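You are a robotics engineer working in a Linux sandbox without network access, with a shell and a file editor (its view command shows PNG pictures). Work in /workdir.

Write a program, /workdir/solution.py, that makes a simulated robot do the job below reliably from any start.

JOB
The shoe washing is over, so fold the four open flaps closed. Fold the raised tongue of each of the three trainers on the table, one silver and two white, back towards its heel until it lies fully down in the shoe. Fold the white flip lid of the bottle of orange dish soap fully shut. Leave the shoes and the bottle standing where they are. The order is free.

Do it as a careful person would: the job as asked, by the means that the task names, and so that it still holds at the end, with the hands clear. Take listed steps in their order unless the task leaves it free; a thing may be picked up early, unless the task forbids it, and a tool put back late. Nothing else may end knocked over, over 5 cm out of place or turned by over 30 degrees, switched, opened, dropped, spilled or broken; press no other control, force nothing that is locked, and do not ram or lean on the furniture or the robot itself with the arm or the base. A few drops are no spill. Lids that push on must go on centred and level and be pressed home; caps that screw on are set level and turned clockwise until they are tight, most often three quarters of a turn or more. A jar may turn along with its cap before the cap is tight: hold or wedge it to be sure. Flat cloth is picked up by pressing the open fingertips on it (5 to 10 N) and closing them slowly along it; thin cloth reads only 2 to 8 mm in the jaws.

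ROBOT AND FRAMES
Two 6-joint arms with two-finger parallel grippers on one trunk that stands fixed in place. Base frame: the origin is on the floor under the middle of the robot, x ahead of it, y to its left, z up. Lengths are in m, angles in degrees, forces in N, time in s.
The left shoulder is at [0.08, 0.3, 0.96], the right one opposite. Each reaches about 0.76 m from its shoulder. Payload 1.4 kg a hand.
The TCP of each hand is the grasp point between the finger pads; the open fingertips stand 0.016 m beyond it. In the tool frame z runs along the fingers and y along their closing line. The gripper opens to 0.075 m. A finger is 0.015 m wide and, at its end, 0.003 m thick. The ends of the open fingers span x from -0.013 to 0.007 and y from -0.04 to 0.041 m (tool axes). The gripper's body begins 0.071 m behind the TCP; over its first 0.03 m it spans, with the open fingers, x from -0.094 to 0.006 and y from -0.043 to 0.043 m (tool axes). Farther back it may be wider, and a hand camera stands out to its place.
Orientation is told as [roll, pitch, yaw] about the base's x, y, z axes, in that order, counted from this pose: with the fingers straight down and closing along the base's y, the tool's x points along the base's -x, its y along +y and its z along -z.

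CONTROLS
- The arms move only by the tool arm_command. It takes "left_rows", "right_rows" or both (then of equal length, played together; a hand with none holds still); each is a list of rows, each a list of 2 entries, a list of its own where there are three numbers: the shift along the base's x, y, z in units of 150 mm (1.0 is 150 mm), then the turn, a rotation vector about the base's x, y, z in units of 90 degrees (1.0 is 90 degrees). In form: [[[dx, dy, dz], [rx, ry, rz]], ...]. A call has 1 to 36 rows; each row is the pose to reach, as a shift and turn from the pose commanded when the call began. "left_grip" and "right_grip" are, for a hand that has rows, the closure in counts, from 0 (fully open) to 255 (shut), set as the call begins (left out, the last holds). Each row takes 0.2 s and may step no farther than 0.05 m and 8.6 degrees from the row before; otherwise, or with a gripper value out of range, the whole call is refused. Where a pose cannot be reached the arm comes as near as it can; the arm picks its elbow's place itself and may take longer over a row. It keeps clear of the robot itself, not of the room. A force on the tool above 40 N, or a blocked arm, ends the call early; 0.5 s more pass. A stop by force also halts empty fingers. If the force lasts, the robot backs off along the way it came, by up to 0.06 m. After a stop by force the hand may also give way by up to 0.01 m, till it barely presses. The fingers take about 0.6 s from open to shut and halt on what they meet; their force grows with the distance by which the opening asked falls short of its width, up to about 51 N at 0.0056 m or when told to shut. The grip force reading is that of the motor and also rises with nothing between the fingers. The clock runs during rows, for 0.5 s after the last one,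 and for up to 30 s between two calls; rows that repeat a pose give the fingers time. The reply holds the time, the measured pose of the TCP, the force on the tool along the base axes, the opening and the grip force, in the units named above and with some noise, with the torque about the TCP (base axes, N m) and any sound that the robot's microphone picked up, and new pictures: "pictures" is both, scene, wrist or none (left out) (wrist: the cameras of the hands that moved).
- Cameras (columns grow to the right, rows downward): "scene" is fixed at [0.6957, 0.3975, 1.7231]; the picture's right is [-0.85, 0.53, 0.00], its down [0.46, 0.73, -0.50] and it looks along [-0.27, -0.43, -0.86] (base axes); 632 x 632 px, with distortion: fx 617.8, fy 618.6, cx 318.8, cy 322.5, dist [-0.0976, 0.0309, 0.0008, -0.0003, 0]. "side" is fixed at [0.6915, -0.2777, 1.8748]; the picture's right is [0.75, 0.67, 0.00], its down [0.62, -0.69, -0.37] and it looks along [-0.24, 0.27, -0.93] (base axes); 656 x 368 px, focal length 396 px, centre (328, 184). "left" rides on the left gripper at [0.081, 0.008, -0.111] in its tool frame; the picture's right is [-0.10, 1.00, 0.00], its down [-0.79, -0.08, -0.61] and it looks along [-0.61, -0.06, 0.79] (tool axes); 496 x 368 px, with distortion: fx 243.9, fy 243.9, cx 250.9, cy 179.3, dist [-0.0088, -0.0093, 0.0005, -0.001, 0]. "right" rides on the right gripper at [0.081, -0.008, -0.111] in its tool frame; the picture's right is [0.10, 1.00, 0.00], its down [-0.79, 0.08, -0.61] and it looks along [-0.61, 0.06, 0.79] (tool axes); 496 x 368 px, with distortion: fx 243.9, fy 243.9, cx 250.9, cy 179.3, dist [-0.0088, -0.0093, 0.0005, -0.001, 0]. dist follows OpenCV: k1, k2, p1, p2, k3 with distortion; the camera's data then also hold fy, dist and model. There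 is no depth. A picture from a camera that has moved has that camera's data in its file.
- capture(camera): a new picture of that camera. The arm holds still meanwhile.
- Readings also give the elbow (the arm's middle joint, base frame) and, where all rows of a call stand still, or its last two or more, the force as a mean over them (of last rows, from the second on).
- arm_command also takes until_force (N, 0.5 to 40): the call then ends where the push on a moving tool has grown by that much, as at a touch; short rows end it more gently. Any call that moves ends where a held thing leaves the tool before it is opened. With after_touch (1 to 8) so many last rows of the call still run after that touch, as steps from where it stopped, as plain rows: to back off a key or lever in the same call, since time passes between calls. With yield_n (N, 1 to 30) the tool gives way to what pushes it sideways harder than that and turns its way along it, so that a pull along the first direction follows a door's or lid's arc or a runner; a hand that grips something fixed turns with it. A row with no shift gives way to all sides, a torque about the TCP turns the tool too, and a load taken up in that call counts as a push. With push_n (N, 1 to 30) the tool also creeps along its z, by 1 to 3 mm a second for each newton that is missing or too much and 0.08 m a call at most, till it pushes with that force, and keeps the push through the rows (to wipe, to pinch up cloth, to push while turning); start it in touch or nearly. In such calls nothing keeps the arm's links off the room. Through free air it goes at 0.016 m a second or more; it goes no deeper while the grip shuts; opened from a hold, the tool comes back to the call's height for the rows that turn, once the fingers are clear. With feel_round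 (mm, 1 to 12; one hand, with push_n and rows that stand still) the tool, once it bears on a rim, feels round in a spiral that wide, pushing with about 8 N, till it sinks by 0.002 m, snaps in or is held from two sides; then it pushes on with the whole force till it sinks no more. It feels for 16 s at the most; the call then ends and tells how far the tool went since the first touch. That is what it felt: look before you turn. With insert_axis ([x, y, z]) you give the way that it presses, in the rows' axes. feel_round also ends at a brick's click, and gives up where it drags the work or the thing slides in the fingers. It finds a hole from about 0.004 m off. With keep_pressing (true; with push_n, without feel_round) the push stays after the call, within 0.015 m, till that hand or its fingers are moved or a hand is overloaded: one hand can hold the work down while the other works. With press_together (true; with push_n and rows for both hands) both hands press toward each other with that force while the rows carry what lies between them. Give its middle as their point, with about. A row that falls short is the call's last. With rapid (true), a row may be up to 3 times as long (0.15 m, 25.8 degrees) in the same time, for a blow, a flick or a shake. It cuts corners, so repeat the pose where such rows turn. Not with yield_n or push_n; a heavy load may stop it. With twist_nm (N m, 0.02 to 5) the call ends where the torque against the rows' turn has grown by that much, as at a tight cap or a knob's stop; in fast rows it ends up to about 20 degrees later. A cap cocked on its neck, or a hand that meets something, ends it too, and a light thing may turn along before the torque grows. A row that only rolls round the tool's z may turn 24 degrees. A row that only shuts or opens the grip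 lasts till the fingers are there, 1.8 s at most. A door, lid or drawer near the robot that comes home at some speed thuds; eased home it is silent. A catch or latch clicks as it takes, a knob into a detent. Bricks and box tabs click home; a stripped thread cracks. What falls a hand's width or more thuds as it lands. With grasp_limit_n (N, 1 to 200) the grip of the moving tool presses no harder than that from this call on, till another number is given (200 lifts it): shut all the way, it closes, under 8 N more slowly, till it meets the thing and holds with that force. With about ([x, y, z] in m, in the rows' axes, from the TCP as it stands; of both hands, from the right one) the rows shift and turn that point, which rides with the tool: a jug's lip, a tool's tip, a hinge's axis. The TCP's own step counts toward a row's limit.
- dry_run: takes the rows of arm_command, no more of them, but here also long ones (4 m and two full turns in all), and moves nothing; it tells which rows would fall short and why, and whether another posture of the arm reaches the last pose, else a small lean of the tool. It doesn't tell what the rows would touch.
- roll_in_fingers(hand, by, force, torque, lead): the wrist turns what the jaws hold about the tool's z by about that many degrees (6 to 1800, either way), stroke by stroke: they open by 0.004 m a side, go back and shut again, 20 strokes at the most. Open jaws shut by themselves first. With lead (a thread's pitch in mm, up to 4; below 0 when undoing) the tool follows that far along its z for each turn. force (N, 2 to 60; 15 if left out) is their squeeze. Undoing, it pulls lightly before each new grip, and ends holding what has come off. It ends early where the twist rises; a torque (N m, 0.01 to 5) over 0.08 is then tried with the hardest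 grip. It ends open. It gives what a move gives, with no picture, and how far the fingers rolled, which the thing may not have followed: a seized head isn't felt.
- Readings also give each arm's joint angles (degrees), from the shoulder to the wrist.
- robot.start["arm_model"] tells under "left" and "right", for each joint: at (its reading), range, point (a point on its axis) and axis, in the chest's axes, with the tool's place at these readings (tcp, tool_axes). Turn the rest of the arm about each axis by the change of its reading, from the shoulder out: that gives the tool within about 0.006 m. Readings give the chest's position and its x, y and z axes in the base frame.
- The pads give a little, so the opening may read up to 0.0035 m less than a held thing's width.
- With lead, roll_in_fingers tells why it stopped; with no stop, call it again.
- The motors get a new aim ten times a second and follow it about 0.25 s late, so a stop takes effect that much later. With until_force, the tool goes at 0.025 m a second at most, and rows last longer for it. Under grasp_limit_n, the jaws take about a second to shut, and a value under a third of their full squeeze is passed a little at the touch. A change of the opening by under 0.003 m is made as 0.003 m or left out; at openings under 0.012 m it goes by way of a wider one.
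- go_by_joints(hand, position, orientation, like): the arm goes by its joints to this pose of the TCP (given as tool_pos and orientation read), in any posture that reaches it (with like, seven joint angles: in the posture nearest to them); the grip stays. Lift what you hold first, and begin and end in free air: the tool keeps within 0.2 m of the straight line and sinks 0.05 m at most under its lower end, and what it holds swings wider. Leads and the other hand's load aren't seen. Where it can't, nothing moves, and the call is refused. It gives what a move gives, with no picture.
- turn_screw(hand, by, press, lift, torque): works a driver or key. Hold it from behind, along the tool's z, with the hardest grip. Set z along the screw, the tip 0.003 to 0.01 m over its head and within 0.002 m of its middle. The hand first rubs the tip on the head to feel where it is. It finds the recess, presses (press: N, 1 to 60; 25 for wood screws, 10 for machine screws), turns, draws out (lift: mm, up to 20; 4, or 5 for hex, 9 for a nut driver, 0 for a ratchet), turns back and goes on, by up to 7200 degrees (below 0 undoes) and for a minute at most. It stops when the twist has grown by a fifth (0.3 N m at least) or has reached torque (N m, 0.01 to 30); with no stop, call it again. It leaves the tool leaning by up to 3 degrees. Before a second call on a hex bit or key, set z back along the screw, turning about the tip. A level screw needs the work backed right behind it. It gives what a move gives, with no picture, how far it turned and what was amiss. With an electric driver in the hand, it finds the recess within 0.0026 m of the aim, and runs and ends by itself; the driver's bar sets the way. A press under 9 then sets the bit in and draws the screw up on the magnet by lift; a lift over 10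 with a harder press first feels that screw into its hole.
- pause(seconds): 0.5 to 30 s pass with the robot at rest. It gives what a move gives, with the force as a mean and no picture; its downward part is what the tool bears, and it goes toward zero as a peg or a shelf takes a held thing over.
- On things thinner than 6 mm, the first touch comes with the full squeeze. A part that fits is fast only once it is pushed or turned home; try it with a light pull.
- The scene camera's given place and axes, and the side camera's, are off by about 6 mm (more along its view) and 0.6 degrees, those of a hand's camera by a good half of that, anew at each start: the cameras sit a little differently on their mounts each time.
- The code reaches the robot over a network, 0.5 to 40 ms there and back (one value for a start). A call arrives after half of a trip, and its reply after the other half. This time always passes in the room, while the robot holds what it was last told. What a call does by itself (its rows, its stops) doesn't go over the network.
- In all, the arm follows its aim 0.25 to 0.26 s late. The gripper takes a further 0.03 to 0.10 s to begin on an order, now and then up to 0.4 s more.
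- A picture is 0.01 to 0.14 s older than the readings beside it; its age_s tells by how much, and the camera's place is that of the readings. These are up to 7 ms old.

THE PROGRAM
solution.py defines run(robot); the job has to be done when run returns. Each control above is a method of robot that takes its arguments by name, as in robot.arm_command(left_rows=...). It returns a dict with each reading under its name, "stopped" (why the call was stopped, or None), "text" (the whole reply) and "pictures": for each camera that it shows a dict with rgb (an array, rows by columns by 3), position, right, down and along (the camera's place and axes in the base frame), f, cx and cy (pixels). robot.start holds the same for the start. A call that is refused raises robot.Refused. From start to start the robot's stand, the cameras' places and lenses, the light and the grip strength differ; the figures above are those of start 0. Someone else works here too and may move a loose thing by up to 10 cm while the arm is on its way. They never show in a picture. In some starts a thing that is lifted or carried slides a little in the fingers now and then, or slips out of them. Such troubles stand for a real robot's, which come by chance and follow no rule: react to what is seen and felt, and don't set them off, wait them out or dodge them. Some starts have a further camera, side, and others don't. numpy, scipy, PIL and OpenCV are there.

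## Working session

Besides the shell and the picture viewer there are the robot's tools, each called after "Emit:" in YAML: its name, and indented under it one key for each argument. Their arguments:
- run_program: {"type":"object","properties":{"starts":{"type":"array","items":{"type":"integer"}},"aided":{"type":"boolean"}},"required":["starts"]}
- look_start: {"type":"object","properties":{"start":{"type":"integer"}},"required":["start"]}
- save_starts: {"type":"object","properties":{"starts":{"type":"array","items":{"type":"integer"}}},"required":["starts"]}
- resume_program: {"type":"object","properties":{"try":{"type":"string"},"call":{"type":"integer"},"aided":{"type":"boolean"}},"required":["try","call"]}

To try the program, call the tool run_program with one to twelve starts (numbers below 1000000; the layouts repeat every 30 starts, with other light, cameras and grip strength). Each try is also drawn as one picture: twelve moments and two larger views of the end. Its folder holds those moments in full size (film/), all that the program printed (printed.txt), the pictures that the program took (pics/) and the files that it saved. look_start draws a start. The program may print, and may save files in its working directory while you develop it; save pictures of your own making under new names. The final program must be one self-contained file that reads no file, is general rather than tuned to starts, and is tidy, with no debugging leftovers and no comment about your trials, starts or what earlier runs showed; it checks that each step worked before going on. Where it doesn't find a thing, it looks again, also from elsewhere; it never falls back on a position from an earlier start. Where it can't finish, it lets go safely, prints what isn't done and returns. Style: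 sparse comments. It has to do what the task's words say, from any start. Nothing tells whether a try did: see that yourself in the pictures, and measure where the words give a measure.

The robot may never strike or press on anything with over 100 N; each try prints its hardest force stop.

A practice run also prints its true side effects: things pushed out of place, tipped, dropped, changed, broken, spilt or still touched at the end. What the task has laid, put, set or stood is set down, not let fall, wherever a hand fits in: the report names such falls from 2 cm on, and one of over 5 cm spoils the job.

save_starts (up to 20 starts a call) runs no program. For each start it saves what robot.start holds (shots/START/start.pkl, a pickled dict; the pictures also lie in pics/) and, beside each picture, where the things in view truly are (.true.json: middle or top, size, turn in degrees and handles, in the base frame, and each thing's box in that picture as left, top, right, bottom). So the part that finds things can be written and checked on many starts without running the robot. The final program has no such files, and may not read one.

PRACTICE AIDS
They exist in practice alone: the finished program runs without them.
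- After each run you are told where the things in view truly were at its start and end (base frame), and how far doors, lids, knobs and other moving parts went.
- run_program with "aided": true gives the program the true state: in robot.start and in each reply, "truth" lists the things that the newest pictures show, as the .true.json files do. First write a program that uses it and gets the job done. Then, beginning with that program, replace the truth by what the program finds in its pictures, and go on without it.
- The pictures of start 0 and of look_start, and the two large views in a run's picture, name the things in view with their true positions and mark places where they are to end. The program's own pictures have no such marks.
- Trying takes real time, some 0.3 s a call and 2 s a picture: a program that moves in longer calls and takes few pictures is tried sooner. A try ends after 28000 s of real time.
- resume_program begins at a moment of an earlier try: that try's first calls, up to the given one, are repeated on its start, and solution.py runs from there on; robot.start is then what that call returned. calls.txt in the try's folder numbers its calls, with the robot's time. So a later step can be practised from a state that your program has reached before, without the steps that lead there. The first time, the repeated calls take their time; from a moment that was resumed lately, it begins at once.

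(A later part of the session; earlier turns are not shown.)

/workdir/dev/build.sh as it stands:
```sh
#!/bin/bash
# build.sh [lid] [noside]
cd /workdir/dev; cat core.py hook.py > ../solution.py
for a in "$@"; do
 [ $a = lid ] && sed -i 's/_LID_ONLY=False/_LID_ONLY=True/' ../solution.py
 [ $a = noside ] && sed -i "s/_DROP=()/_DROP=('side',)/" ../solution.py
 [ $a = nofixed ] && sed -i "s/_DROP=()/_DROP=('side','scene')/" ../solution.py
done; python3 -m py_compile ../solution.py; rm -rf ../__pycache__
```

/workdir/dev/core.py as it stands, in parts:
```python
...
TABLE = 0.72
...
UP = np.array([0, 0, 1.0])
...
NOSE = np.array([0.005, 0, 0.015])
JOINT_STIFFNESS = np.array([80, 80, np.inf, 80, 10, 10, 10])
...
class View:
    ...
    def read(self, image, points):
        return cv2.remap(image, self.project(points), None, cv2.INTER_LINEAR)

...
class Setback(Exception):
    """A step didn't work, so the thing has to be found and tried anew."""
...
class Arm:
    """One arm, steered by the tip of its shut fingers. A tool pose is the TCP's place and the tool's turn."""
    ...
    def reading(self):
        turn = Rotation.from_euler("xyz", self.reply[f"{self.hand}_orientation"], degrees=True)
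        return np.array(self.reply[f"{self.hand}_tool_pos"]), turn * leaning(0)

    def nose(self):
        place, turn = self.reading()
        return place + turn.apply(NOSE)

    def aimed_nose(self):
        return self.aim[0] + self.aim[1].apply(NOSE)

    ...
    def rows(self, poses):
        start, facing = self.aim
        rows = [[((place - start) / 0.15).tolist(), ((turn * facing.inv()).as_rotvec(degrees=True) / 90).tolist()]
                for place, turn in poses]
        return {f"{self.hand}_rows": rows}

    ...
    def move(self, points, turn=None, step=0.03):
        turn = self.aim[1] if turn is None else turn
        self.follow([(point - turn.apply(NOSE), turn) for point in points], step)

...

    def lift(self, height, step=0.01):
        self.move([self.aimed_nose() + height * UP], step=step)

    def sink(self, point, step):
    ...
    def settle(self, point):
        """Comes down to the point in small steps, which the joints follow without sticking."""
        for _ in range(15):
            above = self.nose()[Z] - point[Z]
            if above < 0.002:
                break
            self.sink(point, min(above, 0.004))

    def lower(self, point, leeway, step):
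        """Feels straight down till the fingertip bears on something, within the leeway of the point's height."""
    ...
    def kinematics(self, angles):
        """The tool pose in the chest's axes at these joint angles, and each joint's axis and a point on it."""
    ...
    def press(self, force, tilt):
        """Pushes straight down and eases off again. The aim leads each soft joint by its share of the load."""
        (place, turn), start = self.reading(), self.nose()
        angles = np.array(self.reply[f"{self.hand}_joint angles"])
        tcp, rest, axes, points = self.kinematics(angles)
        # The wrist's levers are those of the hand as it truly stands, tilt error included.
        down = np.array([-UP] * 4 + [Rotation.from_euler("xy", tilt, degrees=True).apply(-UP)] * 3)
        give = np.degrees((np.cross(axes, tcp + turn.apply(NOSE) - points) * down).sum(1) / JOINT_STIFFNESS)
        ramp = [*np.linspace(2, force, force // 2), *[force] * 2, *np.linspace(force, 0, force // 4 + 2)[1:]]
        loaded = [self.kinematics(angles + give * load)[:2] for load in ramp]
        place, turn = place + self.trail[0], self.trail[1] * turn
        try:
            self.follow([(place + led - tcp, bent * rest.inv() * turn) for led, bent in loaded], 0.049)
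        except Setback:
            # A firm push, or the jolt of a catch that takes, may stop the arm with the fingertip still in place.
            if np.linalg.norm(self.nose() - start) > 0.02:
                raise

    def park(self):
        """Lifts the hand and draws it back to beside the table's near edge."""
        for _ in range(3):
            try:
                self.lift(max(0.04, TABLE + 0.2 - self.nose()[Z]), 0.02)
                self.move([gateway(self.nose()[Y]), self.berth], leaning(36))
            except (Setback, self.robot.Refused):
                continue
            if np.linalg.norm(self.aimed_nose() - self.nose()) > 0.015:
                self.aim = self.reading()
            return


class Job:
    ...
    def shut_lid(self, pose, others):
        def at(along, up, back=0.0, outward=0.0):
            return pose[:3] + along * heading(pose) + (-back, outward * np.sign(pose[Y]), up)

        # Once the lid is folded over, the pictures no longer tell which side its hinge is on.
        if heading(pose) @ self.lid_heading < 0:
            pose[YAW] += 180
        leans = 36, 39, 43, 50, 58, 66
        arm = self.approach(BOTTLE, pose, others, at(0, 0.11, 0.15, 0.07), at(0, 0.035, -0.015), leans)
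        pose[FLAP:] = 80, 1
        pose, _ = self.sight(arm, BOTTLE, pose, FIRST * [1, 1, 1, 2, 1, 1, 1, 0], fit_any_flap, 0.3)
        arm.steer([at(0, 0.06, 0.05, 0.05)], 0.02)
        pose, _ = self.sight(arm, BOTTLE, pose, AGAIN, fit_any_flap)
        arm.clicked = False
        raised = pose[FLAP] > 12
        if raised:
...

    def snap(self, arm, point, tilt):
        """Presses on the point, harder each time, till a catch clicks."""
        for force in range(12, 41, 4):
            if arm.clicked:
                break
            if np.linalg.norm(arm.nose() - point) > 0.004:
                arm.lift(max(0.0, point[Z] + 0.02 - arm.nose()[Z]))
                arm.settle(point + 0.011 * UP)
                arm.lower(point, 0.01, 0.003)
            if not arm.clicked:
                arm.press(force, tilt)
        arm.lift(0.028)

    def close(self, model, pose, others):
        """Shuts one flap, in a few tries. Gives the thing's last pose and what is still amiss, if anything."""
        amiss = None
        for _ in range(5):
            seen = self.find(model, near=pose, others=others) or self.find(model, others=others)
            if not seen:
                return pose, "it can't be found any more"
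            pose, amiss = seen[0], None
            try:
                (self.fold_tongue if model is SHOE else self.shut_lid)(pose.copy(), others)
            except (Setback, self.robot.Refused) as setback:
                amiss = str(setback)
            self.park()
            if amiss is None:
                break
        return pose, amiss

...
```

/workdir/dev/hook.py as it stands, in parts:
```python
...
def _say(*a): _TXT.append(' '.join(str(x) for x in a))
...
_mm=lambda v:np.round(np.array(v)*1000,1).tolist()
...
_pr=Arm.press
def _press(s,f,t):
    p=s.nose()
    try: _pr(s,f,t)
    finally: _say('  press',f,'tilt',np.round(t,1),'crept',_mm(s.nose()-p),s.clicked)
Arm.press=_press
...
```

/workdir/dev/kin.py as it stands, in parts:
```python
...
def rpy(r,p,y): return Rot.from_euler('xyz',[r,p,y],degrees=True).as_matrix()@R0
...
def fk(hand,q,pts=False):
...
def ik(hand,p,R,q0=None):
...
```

```bash
cd /workdir; for s in 18 16; do grep 'press\|lower\|REPLY\|MOVED\|SETBACK' runs/017_start$s/log.txt | cut -c1-110; echo; done
```

```text
  lower: nose-point [2.6, -0.5, 1.5] lag [6.5, -0.5, 6.6] z/lag 13/-3 13/0 10/0 6/-1 3/-1 2/1 2/4 2/7
  lower: nose-point [2.3, -0.2, 0.9] lag [9.8, -0.2, 12.8] z/lag 13/3 8/2 5/2 3/3 2/5 1/7 1/10 1/13
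  press 12 tilt [-1.2  2.5] crept [3.8, 3.2, 0.1] False
  lower: nose-point [2.1, -0.3, 1.1] lag [6.1, 0.8, 6.7] z/lag 10/-3 7/-3 4/-3 2/-2 2/1 1/4 1/7
  press 16 tilt [-1.2  2.5] crept [0.1, -1.8, 0.6] False
  press 20 tilt [-1.2  2.5] crept [-2.2, -2.2, -6.5] False
  lower: nose-point [2.5, -0.6, 1.5] lag [4.3, -1.1, 4.4] z/lag 12/-3 8/-4 7/-2 3/-3 2/-1 1/1 1/4
  press 24 tilt [-1.2  2.5] crept [-0.9, 2.2, -0.1] False
  press 28 tilt [-1.2  2.5] crept [-1.0, 0.1, -0.3] False
  REPLY stopped in row 19 (left hand): the arm was blocked (hand on something outside); the commanded pose is 
  press 32 tilt [-1.2  2.5] crept [1.3, 18.5, 0.6] False
  lower: nose-point [-0.2, 0.5, 1.3] lag [-17.9, -1.1, -9.7] z/lag 1/-19 1/-16 1/-13 1/-10
  REPLY stopped in row 18 (left hand): the arm was blocked (hand on something outside); the commanded pose is 
  press 36 tilt [-1.2  2.5] crept [9.6, 14.3, 2.6] False
  lower: nose-point [-0.0, 0.3, 1.7] lag [-20.1, -0.9, -9.3] z/lag 1/-19 2/-15 1/-13 2/-9
  REPLY stopped in row 16 (left hand): the force on the tool passed its limit at 40 N (the readings are from a
  press 40 tilt [-1.2  2.5] crept [0.9, 0.0, -3.7] True

  lower: nose-point [3.6, 0.2, 0.7] lag [7.0, 0.5, 9.7] z/lag 13/1 11/2 7/1 5/2 2/2 1/4 1/7 1/10
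  lower: nose-point [6.2, 0.1, -0.6] lag [10.2, -0.6, 13.0] z/lag 11/4 9/5 6/4 4/5 0/5 -0/7 -0/10 -1/13
  press 12 tilt [-0.4 -0.1] crept [2.3, 1.2, 0.2] False
  lower: nose-point [3.3, -0.2, -0.3] lag [7.5, 0.7, 7.2] z/lag 11/-2 7/-3 5/-3 4/-1 0/-1 -0/2 -0/4 -0/7
  press 16 tilt [-0.4 -0.1] crept [-1.9, 1.5, 0.5] False
  press 20 tilt [-0.4 -0.1] crept [-2.1, 1.3, 0.2] False
  press 24 tilt [-0.4 -0.1] crept [-2.9, 1.7, -0.6] False
  lower: nose-point [4.7, -0.6, -0.4] lag [10.7, -0.5, 13.6] z/lag 11/4 9/5 6/5 3/5 0/5 -0/8 -0/11 -0/14
  press 28 tilt [-0.4 -0.1] crept [5.0, 2.9, 0.3] False
  lower: nose-point [1.5, -0.5, 0.4] lag [1.2, 0.4, 3.1] z/lag 8/-7 10/-2 7/-2 6/-0 2/-1 0/0 0/3
  press 32 tilt [-0.4 -0.1] crept [-3.2, -2.3, -1.2] False
  press 36 tilt [-0.4 -0.1] crept [-3.0, -2.1, -1.8] False
  lower: nose-point [0.1, 0.4, -11.1] lag [0.4, -4.3, 6.6] z/lag 11/2 8/2 6/2 4/4 2/5 0/6 -2/6 -5/6 -8/7 -11/7
SETBACK shut_lid nothing was felt under the fingertip
  lower: nose-point [2.8, -0.3, -1.0] lag [7.9, -0.7, 10.6] z/lag 14/1 9/-0 7/0 6/2 2/2 -0/2 -1/5 -1/8 -1/11
  lower: nose-point [5.8, -0.6, -0.7] lag [8.7, -0.6, 11.8] z/lag 12/4 9/4 7/5 3/4 -0/4 -0/6 -0/9 -1/12
  press 12 tilt [-0.3 -0.1] crept [2.7, 0.6, 0.3] False
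  lower: nose-point [2.6, -0.4, -0.3] lag [6.9, 0.6, 7.6] z/lag 11/-2 7/-4 5/-2 0/-4 -0/-1 -0/2 -0/5 -0/8
  press 16 tilt [-0.3 -0.1] crept [-1.3, 1.4, 0.6] False
  press 20 tilt [-0.3 -0.1] crept [-2.1, 1.7, -0.3] False
  press 24 tilt [-0.3 -0.1] crept [-6.8, -1.3, -9.2] False
  lower: nose-point [0.7, -0.5, -11.9] lag [1.7, -1.4, 6.7] z/lag 10/2 8/3 6/4 3/3 1/5 -2/5 -5/4 -7/5 -9/7 -12
SETBACK shut_lid nothing was felt under the fingertip
  lower: nose-point [2.9, 0.1, -0.0] lag [8.4, -0.4, 11.6] z/lag 14/2 10/1 9/2 5/2 3/2 0/3 -0/5 0/9 -0/12
  lower: nose-point [5.4, -0.4, 0.7] lag [7.7, -1.0, 11.6] z/lag 11/4 8/4 5/4 3/5 0/5 0/8 1/12
  press 12 tilt [-0.3 -0.1] crept [1.7, -0.4, 0.1] False
  lower: nose-point [4.4, -0.4, 0.6] lag [7.6, 0.1, 8.1] z/lag 12/-2 7/-3 6/-1 3/-1 1/-1 1/2 1/5 1/8
  press 16 tilt [-0.3 -0.1] crept [-1.3, 3.2, 0.0] False
  lower: nose-point [2.2, -0.2, 0.7] lag [5.2, 1.2, 5.1] z/lag 10/-4 9/-2 5/-2 4/-1 1/-0 1/2 1/5
  press 20 tilt [-0.3 -0.1] crept [-1.2, 2.0, 2.0] False
  press 24 tilt [-0.3 -0.1] crept [-3.2, 0.7, -0.2] False
  lower: nose-point [5.5, -0.5, 0.8] lag [7.8, -0.9, 10.0] z/lag 11/-0 9/1 7/2 4/1 3/3 1/4 1/7 1/10
  press 28 tilt [-0.3 -0.1] crept [0.1, 2.2, 0.3] False
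  lower: nose-point [2.6, -0.6, 1.1] lag [3.7, 1.1, 5.7] z/lag 10/-3 8/-3 5/-2 5/1 2/0 1/3 1/6
  press 32 tilt [-0.3 -0.1] crept [-2.8, 0.8, 0.3] False
MOVED dish soap bottle [0.5, 0.28, 0.843] [0.507, 0.279, 0.845] 90.0 90.0
  REPLY stopped in row 19 (left hand): the arm was blocked (hand on something outside); the commanded pose is 
  press 36 tilt [-0.3 -0.1] crept [-4.1, 14.6, -11.6] False
MOVED dish soap bottle [0.507, 0.279, 0.845] [0.499, 0.28, 0.843] 90.0 90.0
  lower: nose-point [1.7, -0.2, 2.6] lag [-13.6, -2.0, -5.4] z/lag 4/-16 7/-10 3/-11 1/-10 3/-5
  REPLY stopped in row 22 (left hand): the arm was blocked (hand on something outside); the commanded pose is 
  press 40 tilt [-0.3 -0.1] crept [3.2, -4.5, 3.1] True
```

```bash
cd /workdir; awk 'NR>1{d=$2-p; if(d>2.4) print prev" -> "$0, "dur", d; } {p=$2; prev=$1}' runs/017_start18/calls.txt | tail -14; head -3 runs/017_start18/calls.txt; python3 - <<'E'
import pickle
s=pickle.load(open('/workdir/shots/0/start.pkl','rb'));m=s['arm_model']['left']
for k,v in m.items(): print(k,v)
E
cat dev/kin.py | head -40
```

```text
9 -> 10 24.3 s capture dur 4
10 -> 11 27.8 s arm_command dur 3.5
12 -> 13 31.2 s arm_command dur 3.3
16 -> 17 37.0 s arm_command dur 3.5
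27 -> 28 46.6 s arm_command dur 2.5
41 -> 42 59.9 s arm_command dur 2.9
50 -> 51 69.4 s arm_command dur 3.5
51 -> 52 73.7 s arm_command dur 4.3
63 -> 64 87.1 s arm_command dur 4.7
64 -> 65 92.5 s arm_command dur 5.4
65 -> 66 96.6 s arm_command dur 4.1
70 -> 71 104.7 s arm_command dur 4
75 -> 76 112.1 s arm_command dur 3.6
80 -> 81 119.4 s arm_command dur 3.9
1 1.8 s arm_command
2 4.7 s arm_command
3 5.8 s arm_command
at [0.33, 26.48, 0.0, 92.66, 61.52, 90.37, -0.26]
range [[-148.0, 173.0], [-88.0, 118.0], [0.0, 0.0], [2.0, 175.0], [-88.0, 88.0], [2.0, 178.0], [-118.0, 118.0]]
point [[0.06, 0.3, -0.0409], [0.08, 0.2999, 0.0], [0.08, 0.2999, 0.0], [0.1977, 0.2992, 0.2363], [0.4409, 0.2978, 0.1694], [0.4796, 0.2976, 0.095], [0.4397, 0.298, 0.0601]]
axis [[0.0, 0.0, -1.0], [0.0058, 1.0, 0.0], [0.0, 0.0, 0.0], [0.0058, 1.0, 0.0], [0.0058, 1.0, 0.0], [0.9999, -0.0058, -0.0115], [0.0114, -0.0066, 0.9999]]
slides [False, False, False, False, False, False, False]
tcp [0.3942, 0.2993, -0.0704]
tool_axes [[-0.9999, 0.0103, 0.0115], [0.0104, 0.9999, 0.0064], [-0.0114, 0.0066, -0.9999]]
import numpy as np, pickle
from scipy.spatial.transform import Rotation as Rot
from scipy.optimize import least_squares
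R0=np.diag([-1.,1,-1])
def rpy(r,p,y): return Rot.from_euler('xyz',[r,p,y],degrees=True).as_matrix()@R0
S=pickle.load(open('/workdir/shots/0/start.pkl','rb'))
def fk(hand,q,pts=False):
    m=S['arm_model'][hand]
    R=np.eye(3);t=np.zeros(3);P=[]
    for i in range(7):
        a=np.array(m['axis'][i]);p=np.array(m['point'][i])
        P.append(R@p+t+[0,0,.96])
        if i==2: continue
        Ri=Rot.from_rotvec(a*np.radians(q[i]-m['at'][i])).as_matrix()
        t=R@(p-Ri@p)+t;R=R@Ri
    out=R@np.array(m['tcp'])+t+[0,0,.96],R@np.array(m['tool_axes']).T
    return out+(P,) if pts else out
def ik(hand,p,R,q0=None):
    m=S['arm_model'][hand]
    idx=[0,1,3,4,5,6]
    lo=np.array(m['range'])[idx,0];hi=np.array(m['range'])[idx,1]
    q=np.array(m['at'] if q0 is None else q0,float)
    def f(x):
        q[idx]=x
        pp,RR=fk(hand,q)
        return np.r_[pp-p,0.2*Rot.from_matrix(RR@R.T).as_rotvec()]
    r=least_squares(f,np.clip(q[idx],lo+1e-3,hi-1e-3),bounds=(lo,hi),x_scale=50)
    q[idx]=r.x
    return q,np.linalg.norm(r.fun)
if __name__=='__main__':
    for name,p in [('far press',[.65,.1,.83]),('far+10',[.75,.1,.83]),('far pre',[.48,.1,.86]),('near pre',[.36,.1,.86]),('near-10',[.27,.3,.86]),('lid far',[.6,.28,.99]),('lid far+10',[.7,.28,.99]),('lid near',[.5,.28,.99]),('lid near-10',[.4,.28,.99])]:
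        for th in (0,15,30,45,60,75,90):
            q,e=ik('left',np.array(p),rpy(0,-th,0))
            if e<.002: print(name,th,np.round(q).astype(int))
```

```bash
cd /workdir/dev; cat > exp1.py <<'E'

import pickle
def run(robot):
    S=pickle.load(open('/workdir/shots/0/start.pkl','rb'))
    class R:
        start=dict(robot.start,arm_model=S['arm_model']);Refused=robot.Refused
    Arm.measure_mount=lambda s,p:np.zeros(3)
    R.start['pictures']={'left':None}
    a=Arm(R,'left');a.robot=R
    place,turn=a.reading();n0=a.nose()
    ang=np.array(a.reply['left_joint angles']);print(ang)
    tcp,rest,axes,points=a.kinematics(ang)
    down=np.array([-UP]*4+[Rotation.from_euler("xy",TILT,degrees=True).apply(-UP)]*3)
    give=np.degrees((np.cross(axes,tcp+turn.apply(NOSE)-points)*down).sum(1)/JOINT_STIFFNESS);print(give.round(2))
    robot.capture(camera='left')
    last=0
    for F in LOADS:
        poses=[]
        for load in np.linspace(last,F,max(2,int(abs(F-last)/2)+1))[1:]:
            led,bent=a.kinematics(ang+give*load)[:2];poses.append((place+led-tcp,bent*rest.inv()*turn))
        r=robot.arm_command(**a.rows(poses),pictures='both');a.aim=poses[-1];a.reply=r;last=F
        b=[t for t in r['truth'] if 'soap' in t['name']]
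        print(F,'nose',((a.nose()-n0)*1000).round(1),'lead',int(1000*np.linalg.norm(a.aim[0]-a.reading()[0])),'dq',(np.array(r['left_joint angles'])-ang).round(1),'F',r['left_contact_force'],[t.get('centre') for t in b],r['stopped'] and r['stopped'][:60],r.get('heard'))
        if r['stopped']: break
E
(cat core.py exp1.py; echo "TILT=(-1.2,2.5);LOADS=(8,16,22,26,29,32,35)") > ../solution.py
```

```text
(no output)
```

Emit:
resume_program:
  try: "017_start18"
  call: 64
  aided: true

```text
start 18: the program ran to its end; ended at 90 s after 3 calls; force stops 0; side effects: dish soap flip is still touched; picture: runs/018_start18/film.png
truly, at the start (base frame, m): silver trainer tongue middle [0.522, -0.3, 0.831], turned to 100.1 degrees (shut 0.0, open 150.0); white left trainer tongue middle [0.554, -0.1, 0.832], turned to 70.0 degrees (shut 0.0, open 150.0); white right trainer tongue middle [0.554, 0.1, 0.832], turned to 70.0 degrees (shut 0.0, open 150.0); dish soap flip lid middle [0.6, 0.302, 0.987], turned to 88.0 degrees (shut 0.0, open 150.0); dish soap bottle middle [0.6, 0.28, 0.843], turned 90.0 degrees; white right trainer middle [0.622, 0.099, 0.774], turned -180.0 degrees; green brush pot middle [0.75, 0.418, 0.763], turned 90.0 degrees; silver trainer middle [0.622, -0.301, 0.775], turned -180.0 degrees; red brush pot middle [0.732, 0.518, 0.763], turned 90.0 degrees
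truly, at the end (base frame, m): silver trainer tongue middle [0.522, -0.3, 0.831], turned to 100.1 degrees (shut 0.0, open 150.0); white left trainer tongue middle [0.554, -0.1, 0.832], turned to 70.0 degrees (shut 0.0, open 150.0); white right trainer tongue middle [0.554, 0.1, 0.832], turned to 70.0 degrees (shut 0.0, open 150.0); dish soap flip lid middle [0.6, 0.281, 0.975], turned to 6.1 degrees (shut 0.0, open 150.0); dish soap bottle middle [0.6, 0.28, 0.843], turned 90.0 degrees; white right trainer middle [0.622, 0.099, 0.774], turned -180.0 degrees; green brush pot middle [0.75, 0.418, 0.763], turned 90.0 degrees; red brush pot middle [0.732, 0.518, 0.763], turned 90.0 degrees
truly, parts that move: silver trainer tongue turns from 0 (shut) to 150 (open) degrees: 100.1 at the start, 100.1 to 100.1 on the way, 100.1 at the end; white left trainer tongue turns from 0 (shut) to 150 (open) degrees: 70 at the start, 70 to 70 on the way, 70 at the end; white right trainer tongue turns from 0 (shut) to 150 (open) degrees: 70 at the start, 70 to 70 on the way, 70 at the end; dish soap flip lid turns from 0 (shut) to 150 (open) degrees: 88 at the start, 5.5 to 88 on the way, 6.1 at the end
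[ 4.2 24.5  0.  83.9 22.8 94.1  3. ]
[ 0.    0.37  0.    0.29  0.96 -0.06  0.01]
8 nose [-2.8 -0.8 -3.2] lead 65 dq [-0.1  0.1  0.  -0.2  1.  -0.5  0.1] F [-3.1, 0.8, 5.7] [[0.6, 0.28, 0.975], [0.6, 0.28, 0.843]] None None
16 nose [0.7 5.3 0.6] lead 135 dq [-0.4  0.   0.  -0.2  0.1  0.6  0. ] F [-1.1, -0.3, -1.0] [[0.6, 0.281, 0.975], [0.6, 0.28, 0.843]] stopped in row 4 (left hand): the arm was blocked (hand on s None
```

```bash
cd /workdir; grep -h "fall short" runs/016_start18/log.txt | tail -2 | cut -c1-220; cd dev; cat > t8.py <<'E'
from kin import *
N=np.array([.005,0,.015])
for x in (.5,.55,.6,.62,.65,.7):
  out=[]
  for name,p in (('look',[x-.15,.35,1.078]),('near',[x-.05,.33,1.028]),('beside',[x,.334,1.028]),('far',[x+.015,.28,1.003]),('press',[x,.27,.979])):
    ok=[]
    for th in range(0,70,3):
        R=rpy(0,-th,0);q,e=ik('left',np.array(p)-R@N,R)
        if e<.001 and q[3]>20: ok.append(th)
    out.append('%s %d-%d'%(name,min(ok),max(ok)) if ok else name+' none')
  print(x,*out)
for th in (20,28,36,43):
    R=rpy(0,-th,0);p=np.array([.6,.27,.979]);q,e=ik('left',p-R@N,R);P=fk('left',q,True)[2];print(th,q.round(),[(p-P[i]).round(3).tolist() for i in (1,3,4)])
E
OMP_NUM_THREADS=1 python3 t8.py
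```

```text
  REPLY None None ["left hand would fall short: row 3 (row 3: the arm can't take that pose from this posture; short by 0.03 m and 0.0 degrees; no clear posture reaches the last pose from here; it does with the tool turne
  REPLY None None ["left hand would fall short: row 3 (row 3: the arm can't take that pose from this posture; short by 0.045 m and 0.0 degrees; no clear posture reaches the last pose from here; it does with the tool turn
0.5 look 18-69 near 12-69 beside 18-69 far 18-69 press 12-69
0.55 look 18-69 near 18-69 beside 27-69 far 27-69 press 21-69
0.6 look 21-69 near 27-69 beside 36-69 far 36-69 press 30-69
0.62 look 24-69 near 30-69 beside 39-69 far 39-69 press 33-69
0.65 look 27-69 near 36-69 beside 45-69 far 45-69 press 39-69
0.7 look 36-69 near 45-69 beside 54-69 far 54-69 press 51-69
20 [ 3. 59.  0. 14. 82. 91.  3.] [[0.52, -0.029, 0.019], [0.293, -0.016, -0.115], [0.077, -0.004, -0.244]]
28 [ 3. 59.  0. 14. 79. 92.  3.] [[0.52, -0.029, 0.019], [0.294, -0.015, -0.117], [0.079, -0.002, -0.248]]
36 [ 4. 38.  0. 55. 51. 92.  3.] [[0.52, -0.029, 0.019], [0.358, -0.018, -0.189], [0.11, -0.003, -0.235]]
43 [ 4. 30.  0. 72. 36. 93.  3.] [[0.52, -0.029, 0.019], [0.39, -0.02, -0.21], [0.138, -0.003, -0.22]]
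```

```bash
cd /workdir; grep -h "^posture\|^spot" runs/017_start18/log.txt runs/017_start16/log.txt | cut -c1-100; grep -h "fall short" runs/017_start18/log.txt | cut -c1-260;  grep -H "^posture" runs/015_*/log.txt runs/014_*/log.txt | awk '{print $4,$5}' | sort | uniq -c
```

```text
spot 0 [591 251 964 271.2 0.0 0.0 80.6 0.99] 0.88 [586 308 964 82.1 0.0 0.0 -14.7 1.00] 0.57
spot 1 [592 249 965 271.6 0.0 0.0 80.4 0.99] 0.88 [587 295 962 -96.4 0.0 0.0 16.0 1.00] 0.62
spot 2 [592 249 965 271.2 0.0 0.0 80.5 1.00] 0.88 [587 303 966 96.0 0.0 0.0 116.5 1.00] 0.57
posture left [ 0.68  0.   -0.73]
spot 0 [509 275 967 -94.0 0.0 0.0 90.3 1.00] 0.96
spot 1 [510 275 969 -86.4 0.0 0.0 87.3 1.00] 1.00
spot 2 [510 275 969 -86.4 0.0 0.0 87.4 1.00] 1.00
posture left [ 0.68  0.   -0.73]
spot 7 [511 275 970 279.4 0.0 0.0 32.3 0.99] 0.99
spot 8 [509 275 969 -84.9 0.0 0.0 33.0 1.00] 1.00
posture left [ 0.68  0.   -0.73]
spot 13 [511 274 970 -80.3 0.0 0.0 48.4 1.00] 0.99
spot 14 [509 275 969 -84.8 0.0 0.0 49.7 1.00] 1.02 [540 272 976 116.2 0.0 0.0 22.7 1.01] 0.62
posture left [ 0.68  0.   -0.73]
      1 0.59 -0.
     14 0.59 0.
      1 0.68 -0.
```

```bash
cd /workdir/dev; python3 - <<'E'
s=open('core.py').read()
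def rep(a,b):
    global s
    assert s.count(a)==1,(s.count(a),a)
    s=s.replace(a,b)
rep('''            # A firm push, or the jolt of a catch that takes, may stop the arm with the fingertip still in place.
            if np.linalg.norm(self.nose() - start) > 0.02:
                raise
''','''            # The jolt of a catch that takes can trip the force limit.
            if not self.clicked:
                raise
''')
rep("        (place, turn), start = self.reading(), self.nose()\n","        place, turn = self.reading()\n")
rep('''    def lift(self, height, step=0.01):
        self.move([self.aimed_nose() + height * UP], step=step)
''','''    def lift(self, height, turn=None, step=0.01):
        self.move([self.aimed_nose() + height * UP], turn, step)
''')
rep("self.lift(max(0.04, TABLE + 0.2 - self.nose()[Z]), 0.02)","self.lift(max(0.04, TABLE + 0.2 - self.nose()[Z]), step=0.02)")
i=s.index('    def snap(');j=s.index('    def close(')
s=s[:i]+'''    def snap(self, arm, point, tilt):
        """Sets the fingertip on the point and presses, harder each time, till a catch clicks."""
        turn = arm.aim[1]
        for force in 14, 20, 25, 30, 35, 40:
            arm.settle(point + 0.011 * UP)
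            arm.lower(point, 0.01, 0.003)
            if not arm.clicked:
                arm.press(force, tilt)
            if arm.nose()[Z] < point[Z] - 0.007 and not arm.clicked:
                raise Setback("the fingertip slipped off the lid")
            arm.lift(0.022, turn)
            if arm.clicked:
                return

'''+s[j:]
open('core.py','w').write(s)
h=open('hook.py').read()
h=h.replace("""    p=s.nose()
    try: _pr(s,f,t)
    finally: _say('  press',f,'tilt',np.round(t,1),'crept',_mm(s.nose()-p),s.clicked)""","""    p=s.nose();ln=lambda r:'%.1f'%np.degrees(np.arctan2(r.apply(UP)[0],-r.apply(UP)[2]));l0=ln(s.reading()[1]),ln(s.aim[1])
    try: _pr(s,f,t)
    finally: _say('  press',f,'lean',*l0,ln(s.reading()[1]),'crept',_mm(s.nose()-p),s.clicked)""")
open('hook.py','w').write(h)
E
./build.sh lid noside; sed -i 's/leans = 36, 39, 43, 50/leans = 43, 50/' ../solution.py
```

```text
(no output)
```

Emit:
run_program:
  starts: [18,16]
  aided: true

```text
start 18: the program ran to its end; ended at 433 s after 332 calls; force stops 0; side effects: none; picture: runs/019_start18/film.png
truly, at the start (base frame, m): silver trainer tongue middle [0.522, -0.3, 0.831], turned to 100.1 degrees (shut 0.0, open 150.0); white left trainer tongue middle [0.554, -0.1, 0.832], turned to 70.0 degrees (shut 0.0, open 150.0); white right trainer tongue middle [0.554, 0.1, 0.832], turned to 70.0 degrees (shut 0.0, open 150.0); dish soap flip lid middle [0.6, 0.302, 0.987], turned to 88.0 degrees (shut 0.0, open 150.0); dish soap bottle middle [0.6, 0.28, 0.843], turned 90.0 degrees; white right trainer middle [0.622, 0.099, 0.774], turned -180.0 degrees; green brush pot middle [0.75, 0.418, 0.763], turned 90.0 degrees; silver trainer middle [0.622,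 -0.301, 0.775], turned -180.0 degrees; red brush pot middle [0.732, 0.518, 0.763], turned 90.0 degrees
truly, at the end (base frame, m): silver trainer tongue middle [0.522, -0.3, 0.831], turned to 100.1 degrees (shut 0.0, open 150.0); white left trainer tongue middle [0.554, -0.1, 0.832], turned to 70.0 degrees (shut 0.0, open 150.0); white right trainer tongue middle [0.554, 0.1, 0.832], turned to 70.0 degrees (shut 0.0, open 150.0); dish soap flip lid middle [0.6, 0.28, 0.975], turned to 6.1 degrees (shut 0.0, open 150.0); dish soap bottle middle [0.6, 0.28, 0.843], turned 90.0 degrees
truly, parts that move: silver trainer tongue turns from 0 (shut) to 150 (open) degrees: 100.1 at the start, 100.1 to 100.1 on the way, 100.1 at the end; white left trainer tongue turns from 0 (shut) to 150 (open) degrees: 70 at the start, 70 to 70 on the way, 70 at the end; white right trainer tongue turns from 0 (shut) to 150 (open) degrees: 70 at the start, 70 to 70 on the way, 70 at the end; dish soap flip lid turns from 0 (shut) to 150 (open) degrees: 88 at the start, 5.9 to 88 on the way, 6.1 at the end
Not done: the left arm was stopped
t433 cpu70 ['SETBACK shut_lid the left arm was stopped', 'SETBACK shut_lid the left arm was stopped', 'SETBACK shut_lid the left arm was stopped', 'SETBACK shut_lid the left arm was stopped', 'SETBACK shut_lid the left arm was stopped'] []

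start 16: the program ran to its end; ended at 103 s after 81 calls; force stops 1, the hardest at 40 N; side effects: none; picture: runs/019_start16/film.png
truly, at the start (base frame, m): silver trainer tongue middle [0.422, -0.3, 0.831], turned to 100.1 degrees (shut 0.0, open 150.0); white left trainer tongue middle [0.454, -0.1, 0.832], turned to 70.0 degrees (shut 0.0, open 150.0); white right trainer tongue middle [0.454, 0.1, 0.832], turned to 70.0 degrees (shut 0.0, open 150.0); dish soap flip lid middle [0.5, 0.302, 0.987], turned to 88.0 degrees (shut 0.0, open 150.0); silver trainer middle [0.522, -0.301, 0.775], turned -180.0 degrees; dish soap bottle middle [0.5, 0.28, 0.843], turned 90.0 degrees; white left trainer middle [0.522, -0.099, 0.774], turned 180.0 degrees; white right trainer middle [0.522, 0.099, 0.774], turned -180.0 degrees; green brush pot middle [0.65, 0.418, 0.763], turned 90.0 degrees; red brush pot middle [0.632, 0.518, 0.763], turned 90.0 degrees
truly, at the end (base frame, m): silver trainer tongue middle [0.422, -0.3, 0.831], turned to 100.1 degrees (shut 0.0, open 150.0); white left trainer tongue middle [0.454, -0.1, 0.832], turned to 70.0 degrees (shut 0.0, open 150.0); white right trainer tongue middle [0.454, 0.1, 0.832], turned to 70.0 degrees (shut 0.0, open 150.0); dish soap flip lid middle [0.5, 0.28, 0.973], turned to -0.0 degrees (shut 0.0, open 150.0); dish soap bottle middle [0.5, 0.28, 0.843], turned 90.0 degrees; silver trainer middle [0.522, -0.301, 0.775], turned -180.0 degrees; red brush pot middle [0.632, 0.518, 0.763], turned 90.0 degrees
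truly, parts that move: silver trainer tongue turns from 0 (shut) to 150 (open) degrees: 100.1 at the start, 100.1 to 100.1 on the way, 100.1 at the end; white left trainer tongue turns from 0 (shut) to 150 (open) degrees: 70 at the start, 70 to 70 on the way, 70 at the end; white right trainer tongue turns from 0 (shut) to 150 (open) degrees: 70 at the start, 70 to 70 on the way, 70 at the end; dish soap flip lid turns from 0 (shut) to 150 (open) degrees: 88 at the start, -0 to 88 on the way, -0 at the end
Not done: None
t103 cpu19 [] ['30']
```

```bash
cd /workdir; for s in 18 16; do grep 'press\|lower\|REPLY\|MOVED\|SETBACK' runs/019_start$s/log.txt | cut -c1-110; echo; done
```

```text
  lower: nose-point [3.0, -0.3, 1.8] lag [5.3, -0.1, 4.4] z/lag 11/-4 13/0 11/2 7/1 2/-1 2/2 2/4
  lower: nose-point [4.3, 0.2, 1.5] lag [11.1, -0.5, 12.3] z/lag 10/3 8/4 5/3 3/4 2/7 2/9 2/12
  press 14 lean 45.8 43.0 46.5 crept [3.0, 3.1, -0.2] False
  lower: nose-point [2.2, -0.2, 1.6] lag [10.4, 1.0, 12.4] z/lag 12/2 7/-0 3/-1 2/1 2/4 2/6 1/9 2/12
  press 20 lean 45.6 43.0 46.5 crept [3.2, 1.6, 0.0] False
  lower: nose-point [2.1, 0.2, 1.0] lag [9.7, 1.2, 13.1] z/lag 9/3 6/3 3/3 2/5 2/8 2/11 1/13
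  press 25 lean 45.8 43.0 46.7 crept [4.7, 1.3, 0.1] False
  lower: nose-point [3.6, -0.3, 1.3] lag [9.8, 0.5, 11.5] z/lag 11/3 8/3 5/4 2/4 2/6 2/9 1/12
  REPLY stopped in row 17 (left hand): the arm was blocked (hand on something outside); the commanded pose is 
  press 30 lean 45.6 43.0 46.3 crept [4.1, 11.7, -1.1] False
SETBACK shut_lid the left arm was stopped
  lower: nose-point [4.4, -0.3, 1.5] lag [6.4, 1.5, 5.9] z/lag 10/-4 9/-2 3/-4 3/-1 2/0 2/3 2/6
  press 14 lean 44.4 43.0 44.9 crept [0.6, 2.7, -0.4] False
  lower: nose-point [1.7, 0.9, 1.7] lag [4.5, 2.4, 5.1] z/lag 9/-3 5/-4 2/-3 2/-1 2/2 2/5
  press 20 lean 44.2 43.0 44.6 crept [-0.9, 2.8, 2.4] False
  lower: nose-point [4.1, -0.0, 1.3] lag [7.4, 1.2, 9.2] z/lag 7/-0 6/2 4/3 2/4 2/6 1/9
  press 25 lean 45.1 43.0 45.3 crept [1.5, 3.7, 0.1] False
  lower: nose-point [3.6, -0.5, 1.8] lag [5.2, 2.1, 4.4] z/lag 12/-4 10/-3 6/-4 3/-4 2/-1 2/2 2/4
  press 30 lean 44.0 43.0 44.3 crept [-0.6, 2.1, 2.4] False
  lower: nose-point [2.4, -0.6, 1.7] lag [3.9, 2.9, 4.2] z/lag 11/-4 9/-4 5/-5 2/-4 2/-1 2/1 2/4
  REPLY stopped in row 18 (left hand): the arm was blocked (hand on something outside); the commanded pose is 
  press 35 lean 43.9 43.0 45.2 crept [2.4, 6.2, 0.9] False
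SETBACK shut_lid the left arm was stopped
  lower: nose-point [1.7, 0.2, 1.8] lag [6.9, 0.4, 6.1] z/lag 10/-3 6/-4 3/-5 2/-2 2/0 2/3 2/6
  press 14 lean 44.6 43.0 45.4 crept [0.9, 4.5, -0.5] False
  lower: nose-point [4.1, -0.6, 1.5] lag [9.9, -0.3, 8.5] z/lag 12/1 9/1 8/3 3/1 2/3 2/6 2/9
  press 20 lean 45.1 43.0 45.4 crept [1.6, 4.2, -0.4] False
  lower: nose-point [2.8, -0.3, 1.9] lag [7.5, 1.2, 5.2] z/lag 11/-4 7/-5 5/-4 3/-3 2/-1 2/2 2/5
  press 25 lean 44.2 43.0 44.5 crept [-2.0, 0.7, 0.1] False
  lower: nose-point [1.7, -0.1, 2.0] lag [5.6, 1.4, 4.3] z/lag 12/-4 11/-1 7/-3 5/-2 3/-1 2/1 2/4
  press 30 lean 44.1 43.0 44.2 crept [-0.1, 3.6, -0.1] False
  lower: nose-point [2.5, -0.7, 1.7] lag [8.2, 0.2, 7.5] z/lag 12/-0 9/-1 6/-0 2/-1 2/2 2/5 2/7
  REPLY stopped in row 18 (left hand): the arm was blocked (hand on something outside); the commanded pose is 
  press 35 lean 44.7 43.0 48.1 crept [13.3, 13.4, 4.9] False
SETBACK shut_lid the left arm was stopped
  lower: nose-point [4.4, -0.0, 1.3] lag [8.5, 1.5, 8.2] z/lag 7/-1 7/1 2/-0 2/3 2/5 1/8
  press 14 lean 44.8 43.0 45.7 crept [2.6, 2.7, -0.2] False
  lower: nose-point [2.0, -0.7, 1.4] lag [6.6, 0.0, 6.5] z/lag 11/-2 8/-2 4/-3 3/-1 2/1 2/4 1/6
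  press 20 lean 44.6 43.0 45.1 crept [1.7, 2.7, -0.1] False
  lower: nose-point [2.6, -0.2, 1.5] lag [7.8, 1.9, 9.2] z/lag 8/1 6/1 3/2 2/4 2/6 1/9
  press 25 lean 45.1 43.0 46.0 crept [3.2, 1.9, -0.4] False
  lower: nose-point [2.7, -0.1, 1.2] lag [7.3, 2.6, 8.7] z/lag 10/-0 9/1 4/-1 2/1 2/3 1/6 1/9
  REPLY stopped in row 18 (left hand): the arm was blocked (hand on something outside); the commanded pose is 
  press 30 lean 44.8 43.0 45.6 crept [3.4, 11.1, -1.5] False
SETBACK shut_lid the left arm was stopped
  lower: nose-point [2.2, 0.1, 1.6] lag [7.7, 1.6, 7.4] z/lag 13/-3 8/-4 7/-2 2/-4 2/-1 2/2 2/5 2/7
  press 14 lean 44.4 43.0 44.6 crept [-0.2, 2.2, -0.2] False
  lower: nose-point [1.9, -0.9, 0.8] lag [10.3, 0.4, 11.6] z/lag 12/2 8/1 6/2 3/2 2/4 2/7 1/9 1/12
  press 20 lean 45.5 43.0 46.0 crept [1.8, 3.7, 0.2] False
  lower: nose-point [5.3, -0.2, 1.5] lag [9.5, 2.5, 9.8] z/lag 8/1 7/4 4/4 2/5 2/7 2/10
  press 25 lean 45.1 43.0 45.6 crept [2.5, 1.2, -0.3] False
  lower: nose-point [2.9, -0.7, 1.9] lag [5.8, 3.5, 2.8] z/lag 9/-5 7/-4 6/-2 2/-3 2/-0 2/3
  press 30 lean 43.7 43.0 44.0 crept [-0.2, 1.8, 0.6] False
  lower: nose-point [2.3, -1.1, 1.6] lag [7.9, 1.2, 6.7] z/lag 11/-2 8/-2 5/-2 2/-2 2/1 2/4 2/7
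  REPLY stopped in row 18 (left hand): the arm was blocked (hand on something outside); the commanded pose is 
  press 35 lean 44.4 43.0 47.1 crept [8.8, 17.2, 3.4] False
SETBACK shut_lid the left arm was stopped

  lower: nose-point [4.5, -0.4, 0.6] lag [7.1, -0.5, 9.5] z/lag 13/1 13/4 9/3 7/4 4/3 1/4 1/6 1/9
  lower: nose-point [4.9, -0.0, 0.3] lag [6.3, -1.1, 9.0] z/lag 10/1 10/3 5/2 3/3 0/3 0/6 0/9
  press 14 lean 44.6 43.0 44.8 crept [-0.6, -0.6, 0.2] False
  lower: nose-point [2.0, -0.3, 0.4] lag [3.8, -0.6, 5.0] z/lag 10/-4 8/-2 4/-3 2/-3 0/-1 0/2 0/5
  press 20 lean 43.9 43.0 44.1 crept [0.0, -0.3, 0.1] False
  lower: nose-point [4.5, -0.3, 0.1] lag [8.7, -1.1, 11.0] z/lag 12/2 9/2 6/2 4/3 1/3 0/5 0/8 0/11
  press 25 lean 45.4 43.0 45.7 crept [0.8, -0.6, 0.6] False
  lower: nose-point [1.8, 0.1, 0.1] lag [6.3, -1.2, 9.3] z/lag 11/-1 6/-2 4/-2 3/-0 0/1 0/4 0/6 0/9
  REPLY stopped in row 16 (left hand): the force on the tool passed its limit at 40 N (the readings are from a
  press 30 lean 44.6 43.0 46.0 crept [3.8, -2.6, -0.1] True
```

```bash
cd /workdir; ls runs/018_start18/pics; python3 - <<'E'
import cv2,glob,numpy as np
f=sorted(glob.glob('/workdir/runs/018_start18/pics/*left.png'))[-3:];print(f)
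ims=[cv2.resize(cv2.imread(p)[130:250,190:320][::-1,::-1],None,fx=3.5,fy=3.5,interpolation=cv2.INTER_CUBIC) for p in f]
cv2.imwrite('/tmp/m.png',np.hstack(ims))
E
```

```text
080_left.json
080_left.png
081_left.json
081_left.png
081_scene.json
081_scene.png
082_left.json
082_left.png
082_scene.json
082_scene.png
['/workdir/runs/018_start18/pics/080_left.png', '/workdir/runs/018_start18/pics/081_left.png', '/workdir/runs/018_start18/pics/082_left.png']
```

View /tmp/m.png

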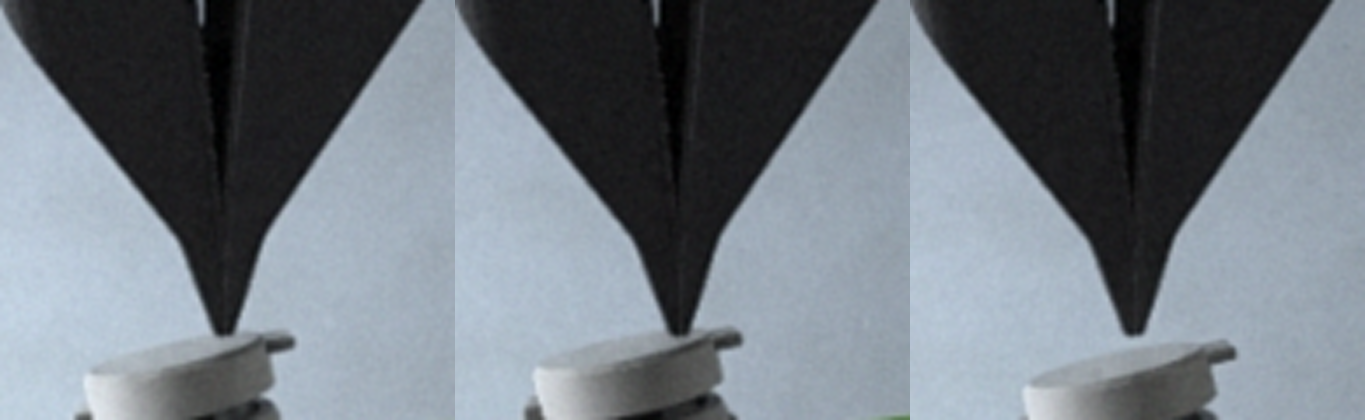

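```bash
cd /workdir/dev; python3 - <<'E'
s=open('core.py').read()
def rep(a,b):
    global s
    assert s.count(a)==1,(s.count(a),a)
    s=s.replace(a,b)
rep("ramp = [*np.linspace(2, force, force // 2), *[force] * 2, *np.linspace(force, 0, force // 4 + 2)[1:]]",
    "ramp = force * np.array([0.08, 0.18, 0.3, 0.44, 0.58, 0.72, 0.86, 1, 1, 0.85, 0.7, 0.55, 0.4, 0.25, 0.1, 0])")
open('core.py','w').write(s)
E
./build.sh lid noside; sed -i 's/leans = 36, 39, 43, 50/leans = 43, 50/; s/for _ in range(5):\n            seen/X/' ../solution.py; python3 - <<'E'
p='/workdir/solution.py';s=open(p).read();s=s.replace("        for _ in range(5):\n            seen","        for _ in range(2):\n            seen");open(p,'w').write(s)
E
```

```text
(no output)
```

Emit:
run_program:
  starts: [18]
  aided: true

```text
start 18: the program ran to its end; ended at 182 s after 143 calls; force stops 0; side effects: none; picture: runs/020_start18/film.png
truly, at the start (base frame, m): silver trainer tongue middle [0.522, -0.3, 0.831], turned to 100.1 degrees (shut 0.0, open 150.0); white left trainer tongue middle [0.554, -0.1, 0.832], turned to 70.0 degrees (shut 0.0, open 150.0); white right trainer tongue middle [0.554, 0.1, 0.832], turned to 70.0 degrees (shut 0.0, open 150.0); dish soap flip lid middle [0.6, 0.302, 0.987], turned to 88.0 degrees (shut 0.0, open 150.0); dish soap bottle middle [0.6, 0.28, 0.843], turned 90.0 degrees; white right trainer middle [0.622, 0.099, 0.774], turned -180.0 degrees; green brush pot middle [0.75, 0.418, 0.763], turned 90.0 degrees; silver trainer middle [0.622, -0.301, 0.775], turned -180.0 degrees; red brush pot middle [0.732, 0.518, 0.763], turned 90.0 degrees
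truly, at the end (base frame, m): silver trainer tongue middle [0.522, -0.3, 0.831], turned to 100.1 degrees (shut 0.0, open 150.0); white left trainer tongue middle [0.554, -0.1, 0.832], turned to 70.0 degrees (shut 0.0, open 150.0); white right trainer tongue middle [0.554, 0.1, 0.832], turned to 70.0 degrees (shut 0.0, open 150.0); dish soap flip lid middle [0.6, 0.281, 0.975], turned to 6.1 degrees (shut 0.0, open 150.0); dish soap bottle middle [0.6, 0.28, 0.843], turned 90.0 degrees
truly, parts that move: silver trainer tongue turns from 0 (shut) to 150 (open) degrees: 100.1 at the start, 100.1 to 100.1 on the way, 100.1 at the end; white left trainer tongue turns from 0 (shut) to 150 (open) degrees: 70 at the start, 70 to 70 on the way, 70 at the end; white right trainer tongue turns from 0 (shut) to 150 (open) degrees: 70 at the start, 70 to 70 on the way, 70 at the end; dish soap flip lid turns from 0 (shut) to 150 (open) degrees: 88 at the start, 5.9 to 88 on the way, 6.1 at the end
Not done: the left arm was stopped
t182 cpu33 ['SETBACK shut_lid the left arm was stopped', 'SETBACK shut_lid the left arm was stopped'] []
```

```bash
cd /workdir; grep 'press\|lower\|REPLY\|MOVED\|SETBACK' runs/020_start18/log.txt | cut -c1-90
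```

```text
  lower: nose-point [2.7, -0.3, 1.4] lag [6.0, -0.7, 5.3] z/lag 11/-3 12/1 10/2 6/1 2/-0 2
  lower: nose-point [3.5, 0.3, 1.3] lag [11.3, 0.1, 12.0] z/lag 10/3 9/4 4/3 2/4 2/7 2/9 1
  press 14 lean 45.4 43.0 46.4 crept [3.6, 3.1, -0.1] False
  lower: nose-point [2.5, 0.3, 1.6] lag [8.5, 1.0, 9.7] z/lag 9/-1 9/2 5/1 2/1 2/4 2/7 2/1
  press 20 lean 45.0 43.0 45.5 crept [3.0, 3.2, -0.3] False
  lower: nose-point [1.9, 0.0, 2.0] lag [6.3, 1.1, 7.7] z/lag 9/-1 7/1 4/1 2/2 2/5 2/8
  press 25 lean 44.6 43.0 44.9 crept [-1.3, 1.2, 0.3] False
  lower: nose-point [2.7, -0.3, 1.4] lag [10.0, -0.4, 13.2] z/lag 11/4 7/4 5/5 2/5 2/8 2/1
  REPLY stopped in row 11 (left hand): the arm was blocked (hand on something outside); th
  press 30 lean 45.8 43.0 46.8 crept [5.3, 9.6, -1.6] False
SETBACK shut_lid the left arm was stopped
  lower: nose-point [3.8, 0.0, 1.4] lag [8.6, 1.3, 8.4] z/lag 10/-1 6/-2 3/-2 2/0 2/3 2/6 
  press 14 lean 44.9 43.0 45.5 crept [1.2, 2.4, 0.4] False
  lower: nose-point [2.9, -0.0, 1.5] lag [7.3, 1.9, 7.2] z/lag 7/-2 5/-1 2/-1 2/1 2/5 2/7
  press 20 lean 44.9 43.0 45.0 crept [-0.4, 2.4, -0.4] False
  lower: nose-point [2.5, 0.1, 1.5] lag [7.4, 2.5, 8.7] z/lag 11/1 9/1 5/0 3/2 2/3 2/6 2/9
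  press 25 lean 45.1 43.0 45.6 crept [3.3, 1.1, 1.7] False
  lower: nose-point [2.8, -0.7, 1.6] lag [7.8, 2.8, 8.0] z/lag 11/-0 6/-3 4/-2 2/-1 2/2 2/
  press 30 lean 44.7 43.0 45.0 crept [0.3, -0.2, 0.0] False
  lower: nose-point [2.1, -0.3, 1.6] lag [7.0, 0.7, 7.6] z/lag 10/-2 7/-2 5/-1 2/-1 2/2 2/
  REPLY stopped in row 14 (left hand): the arm was blocked (hand on something outside); th
  press 35 lean 44.8 43.0 47.3 crept [8.0, 17.7, 4.0] False
SETBACK shut_lid the left arm was stopped
```

```bash
cd /workdir; ls runs/018_start18/film; tail -5 runs/018_start18/calls.txt; ls runs/020_start18/film; awk 'NR>1{d=$2-p; if(d>2.0) print prev" -> "$0, "dur", d; } {p=$2; prev=$1}' runs/020_start18/calls.txt | tail -24
```

```text
00_0s.png
01_14s.png
02_20s.png
03_33s.png
04_39s.png
05_49s.png
06_55s.png
07_65s.png
08_74s.png
09_87s.png
10_88s.png
11_90s.png
63 82.4 s arm_command
64 87.1 s arm_command
65 87.1 s capture
66 88.5 s arm_command
67 90.3 s arm_command
00_0s.png
01_14s.png
02_20s.png
03_38s.png
04_58s.png
05_75s.png
06_87s.png
07_105s.png
08_119s.png
09_142s.png
10_158s.png
11_182s.png
6 -> 7 17.3 s dry_run dur 3.8
7 -> 8 20.0 s arm_command dur 2.7
9 -> 10 23.7 s capture dur 3.7
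10 -> 11 27.3 s arm_command dur 3.6
12 -> 13 30.6 s arm_command dur 3.3
16 -> 17 36.3 s arm_command dur 3.5
26 -> 27 45.2 s arm_command dur 2.5
38 -> 39 58.1 s arm_command dur 3.7
49 -> 50 69.7 s arm_command dur 3.7
60 -> 61 81.5 s arm_command dur 3.7
73 -> 74 93.9 s arm_command dur 2.6
75 -> 76 98.9 s arm_command dur 3.9
77 -> 78 102.8 s dry_run dur 3.9
78 -> 79 105.5 s arm_command dur 2.7
80 -> 81 109.0 s capture dur 3.5
81 -> 82 112.8 s arm_command dur 3.8
83 -> 84 116.8 s arm_command dur 4
85 -> 86 119.4 s arm_command dur 2.6
95 -> 96 130.1 s arm_command dur 3.8
106 -> 107 141.8 s arm_command dur 3.7
118 -> 119 154.5 s arm_command dur 3.7
129 -> 130 166.0 s arm_command dur 3.7
140 -> 141 177.5 s arm_command dur 3.2
142 -> 143 182.3 s arm_command dur 3.9
```

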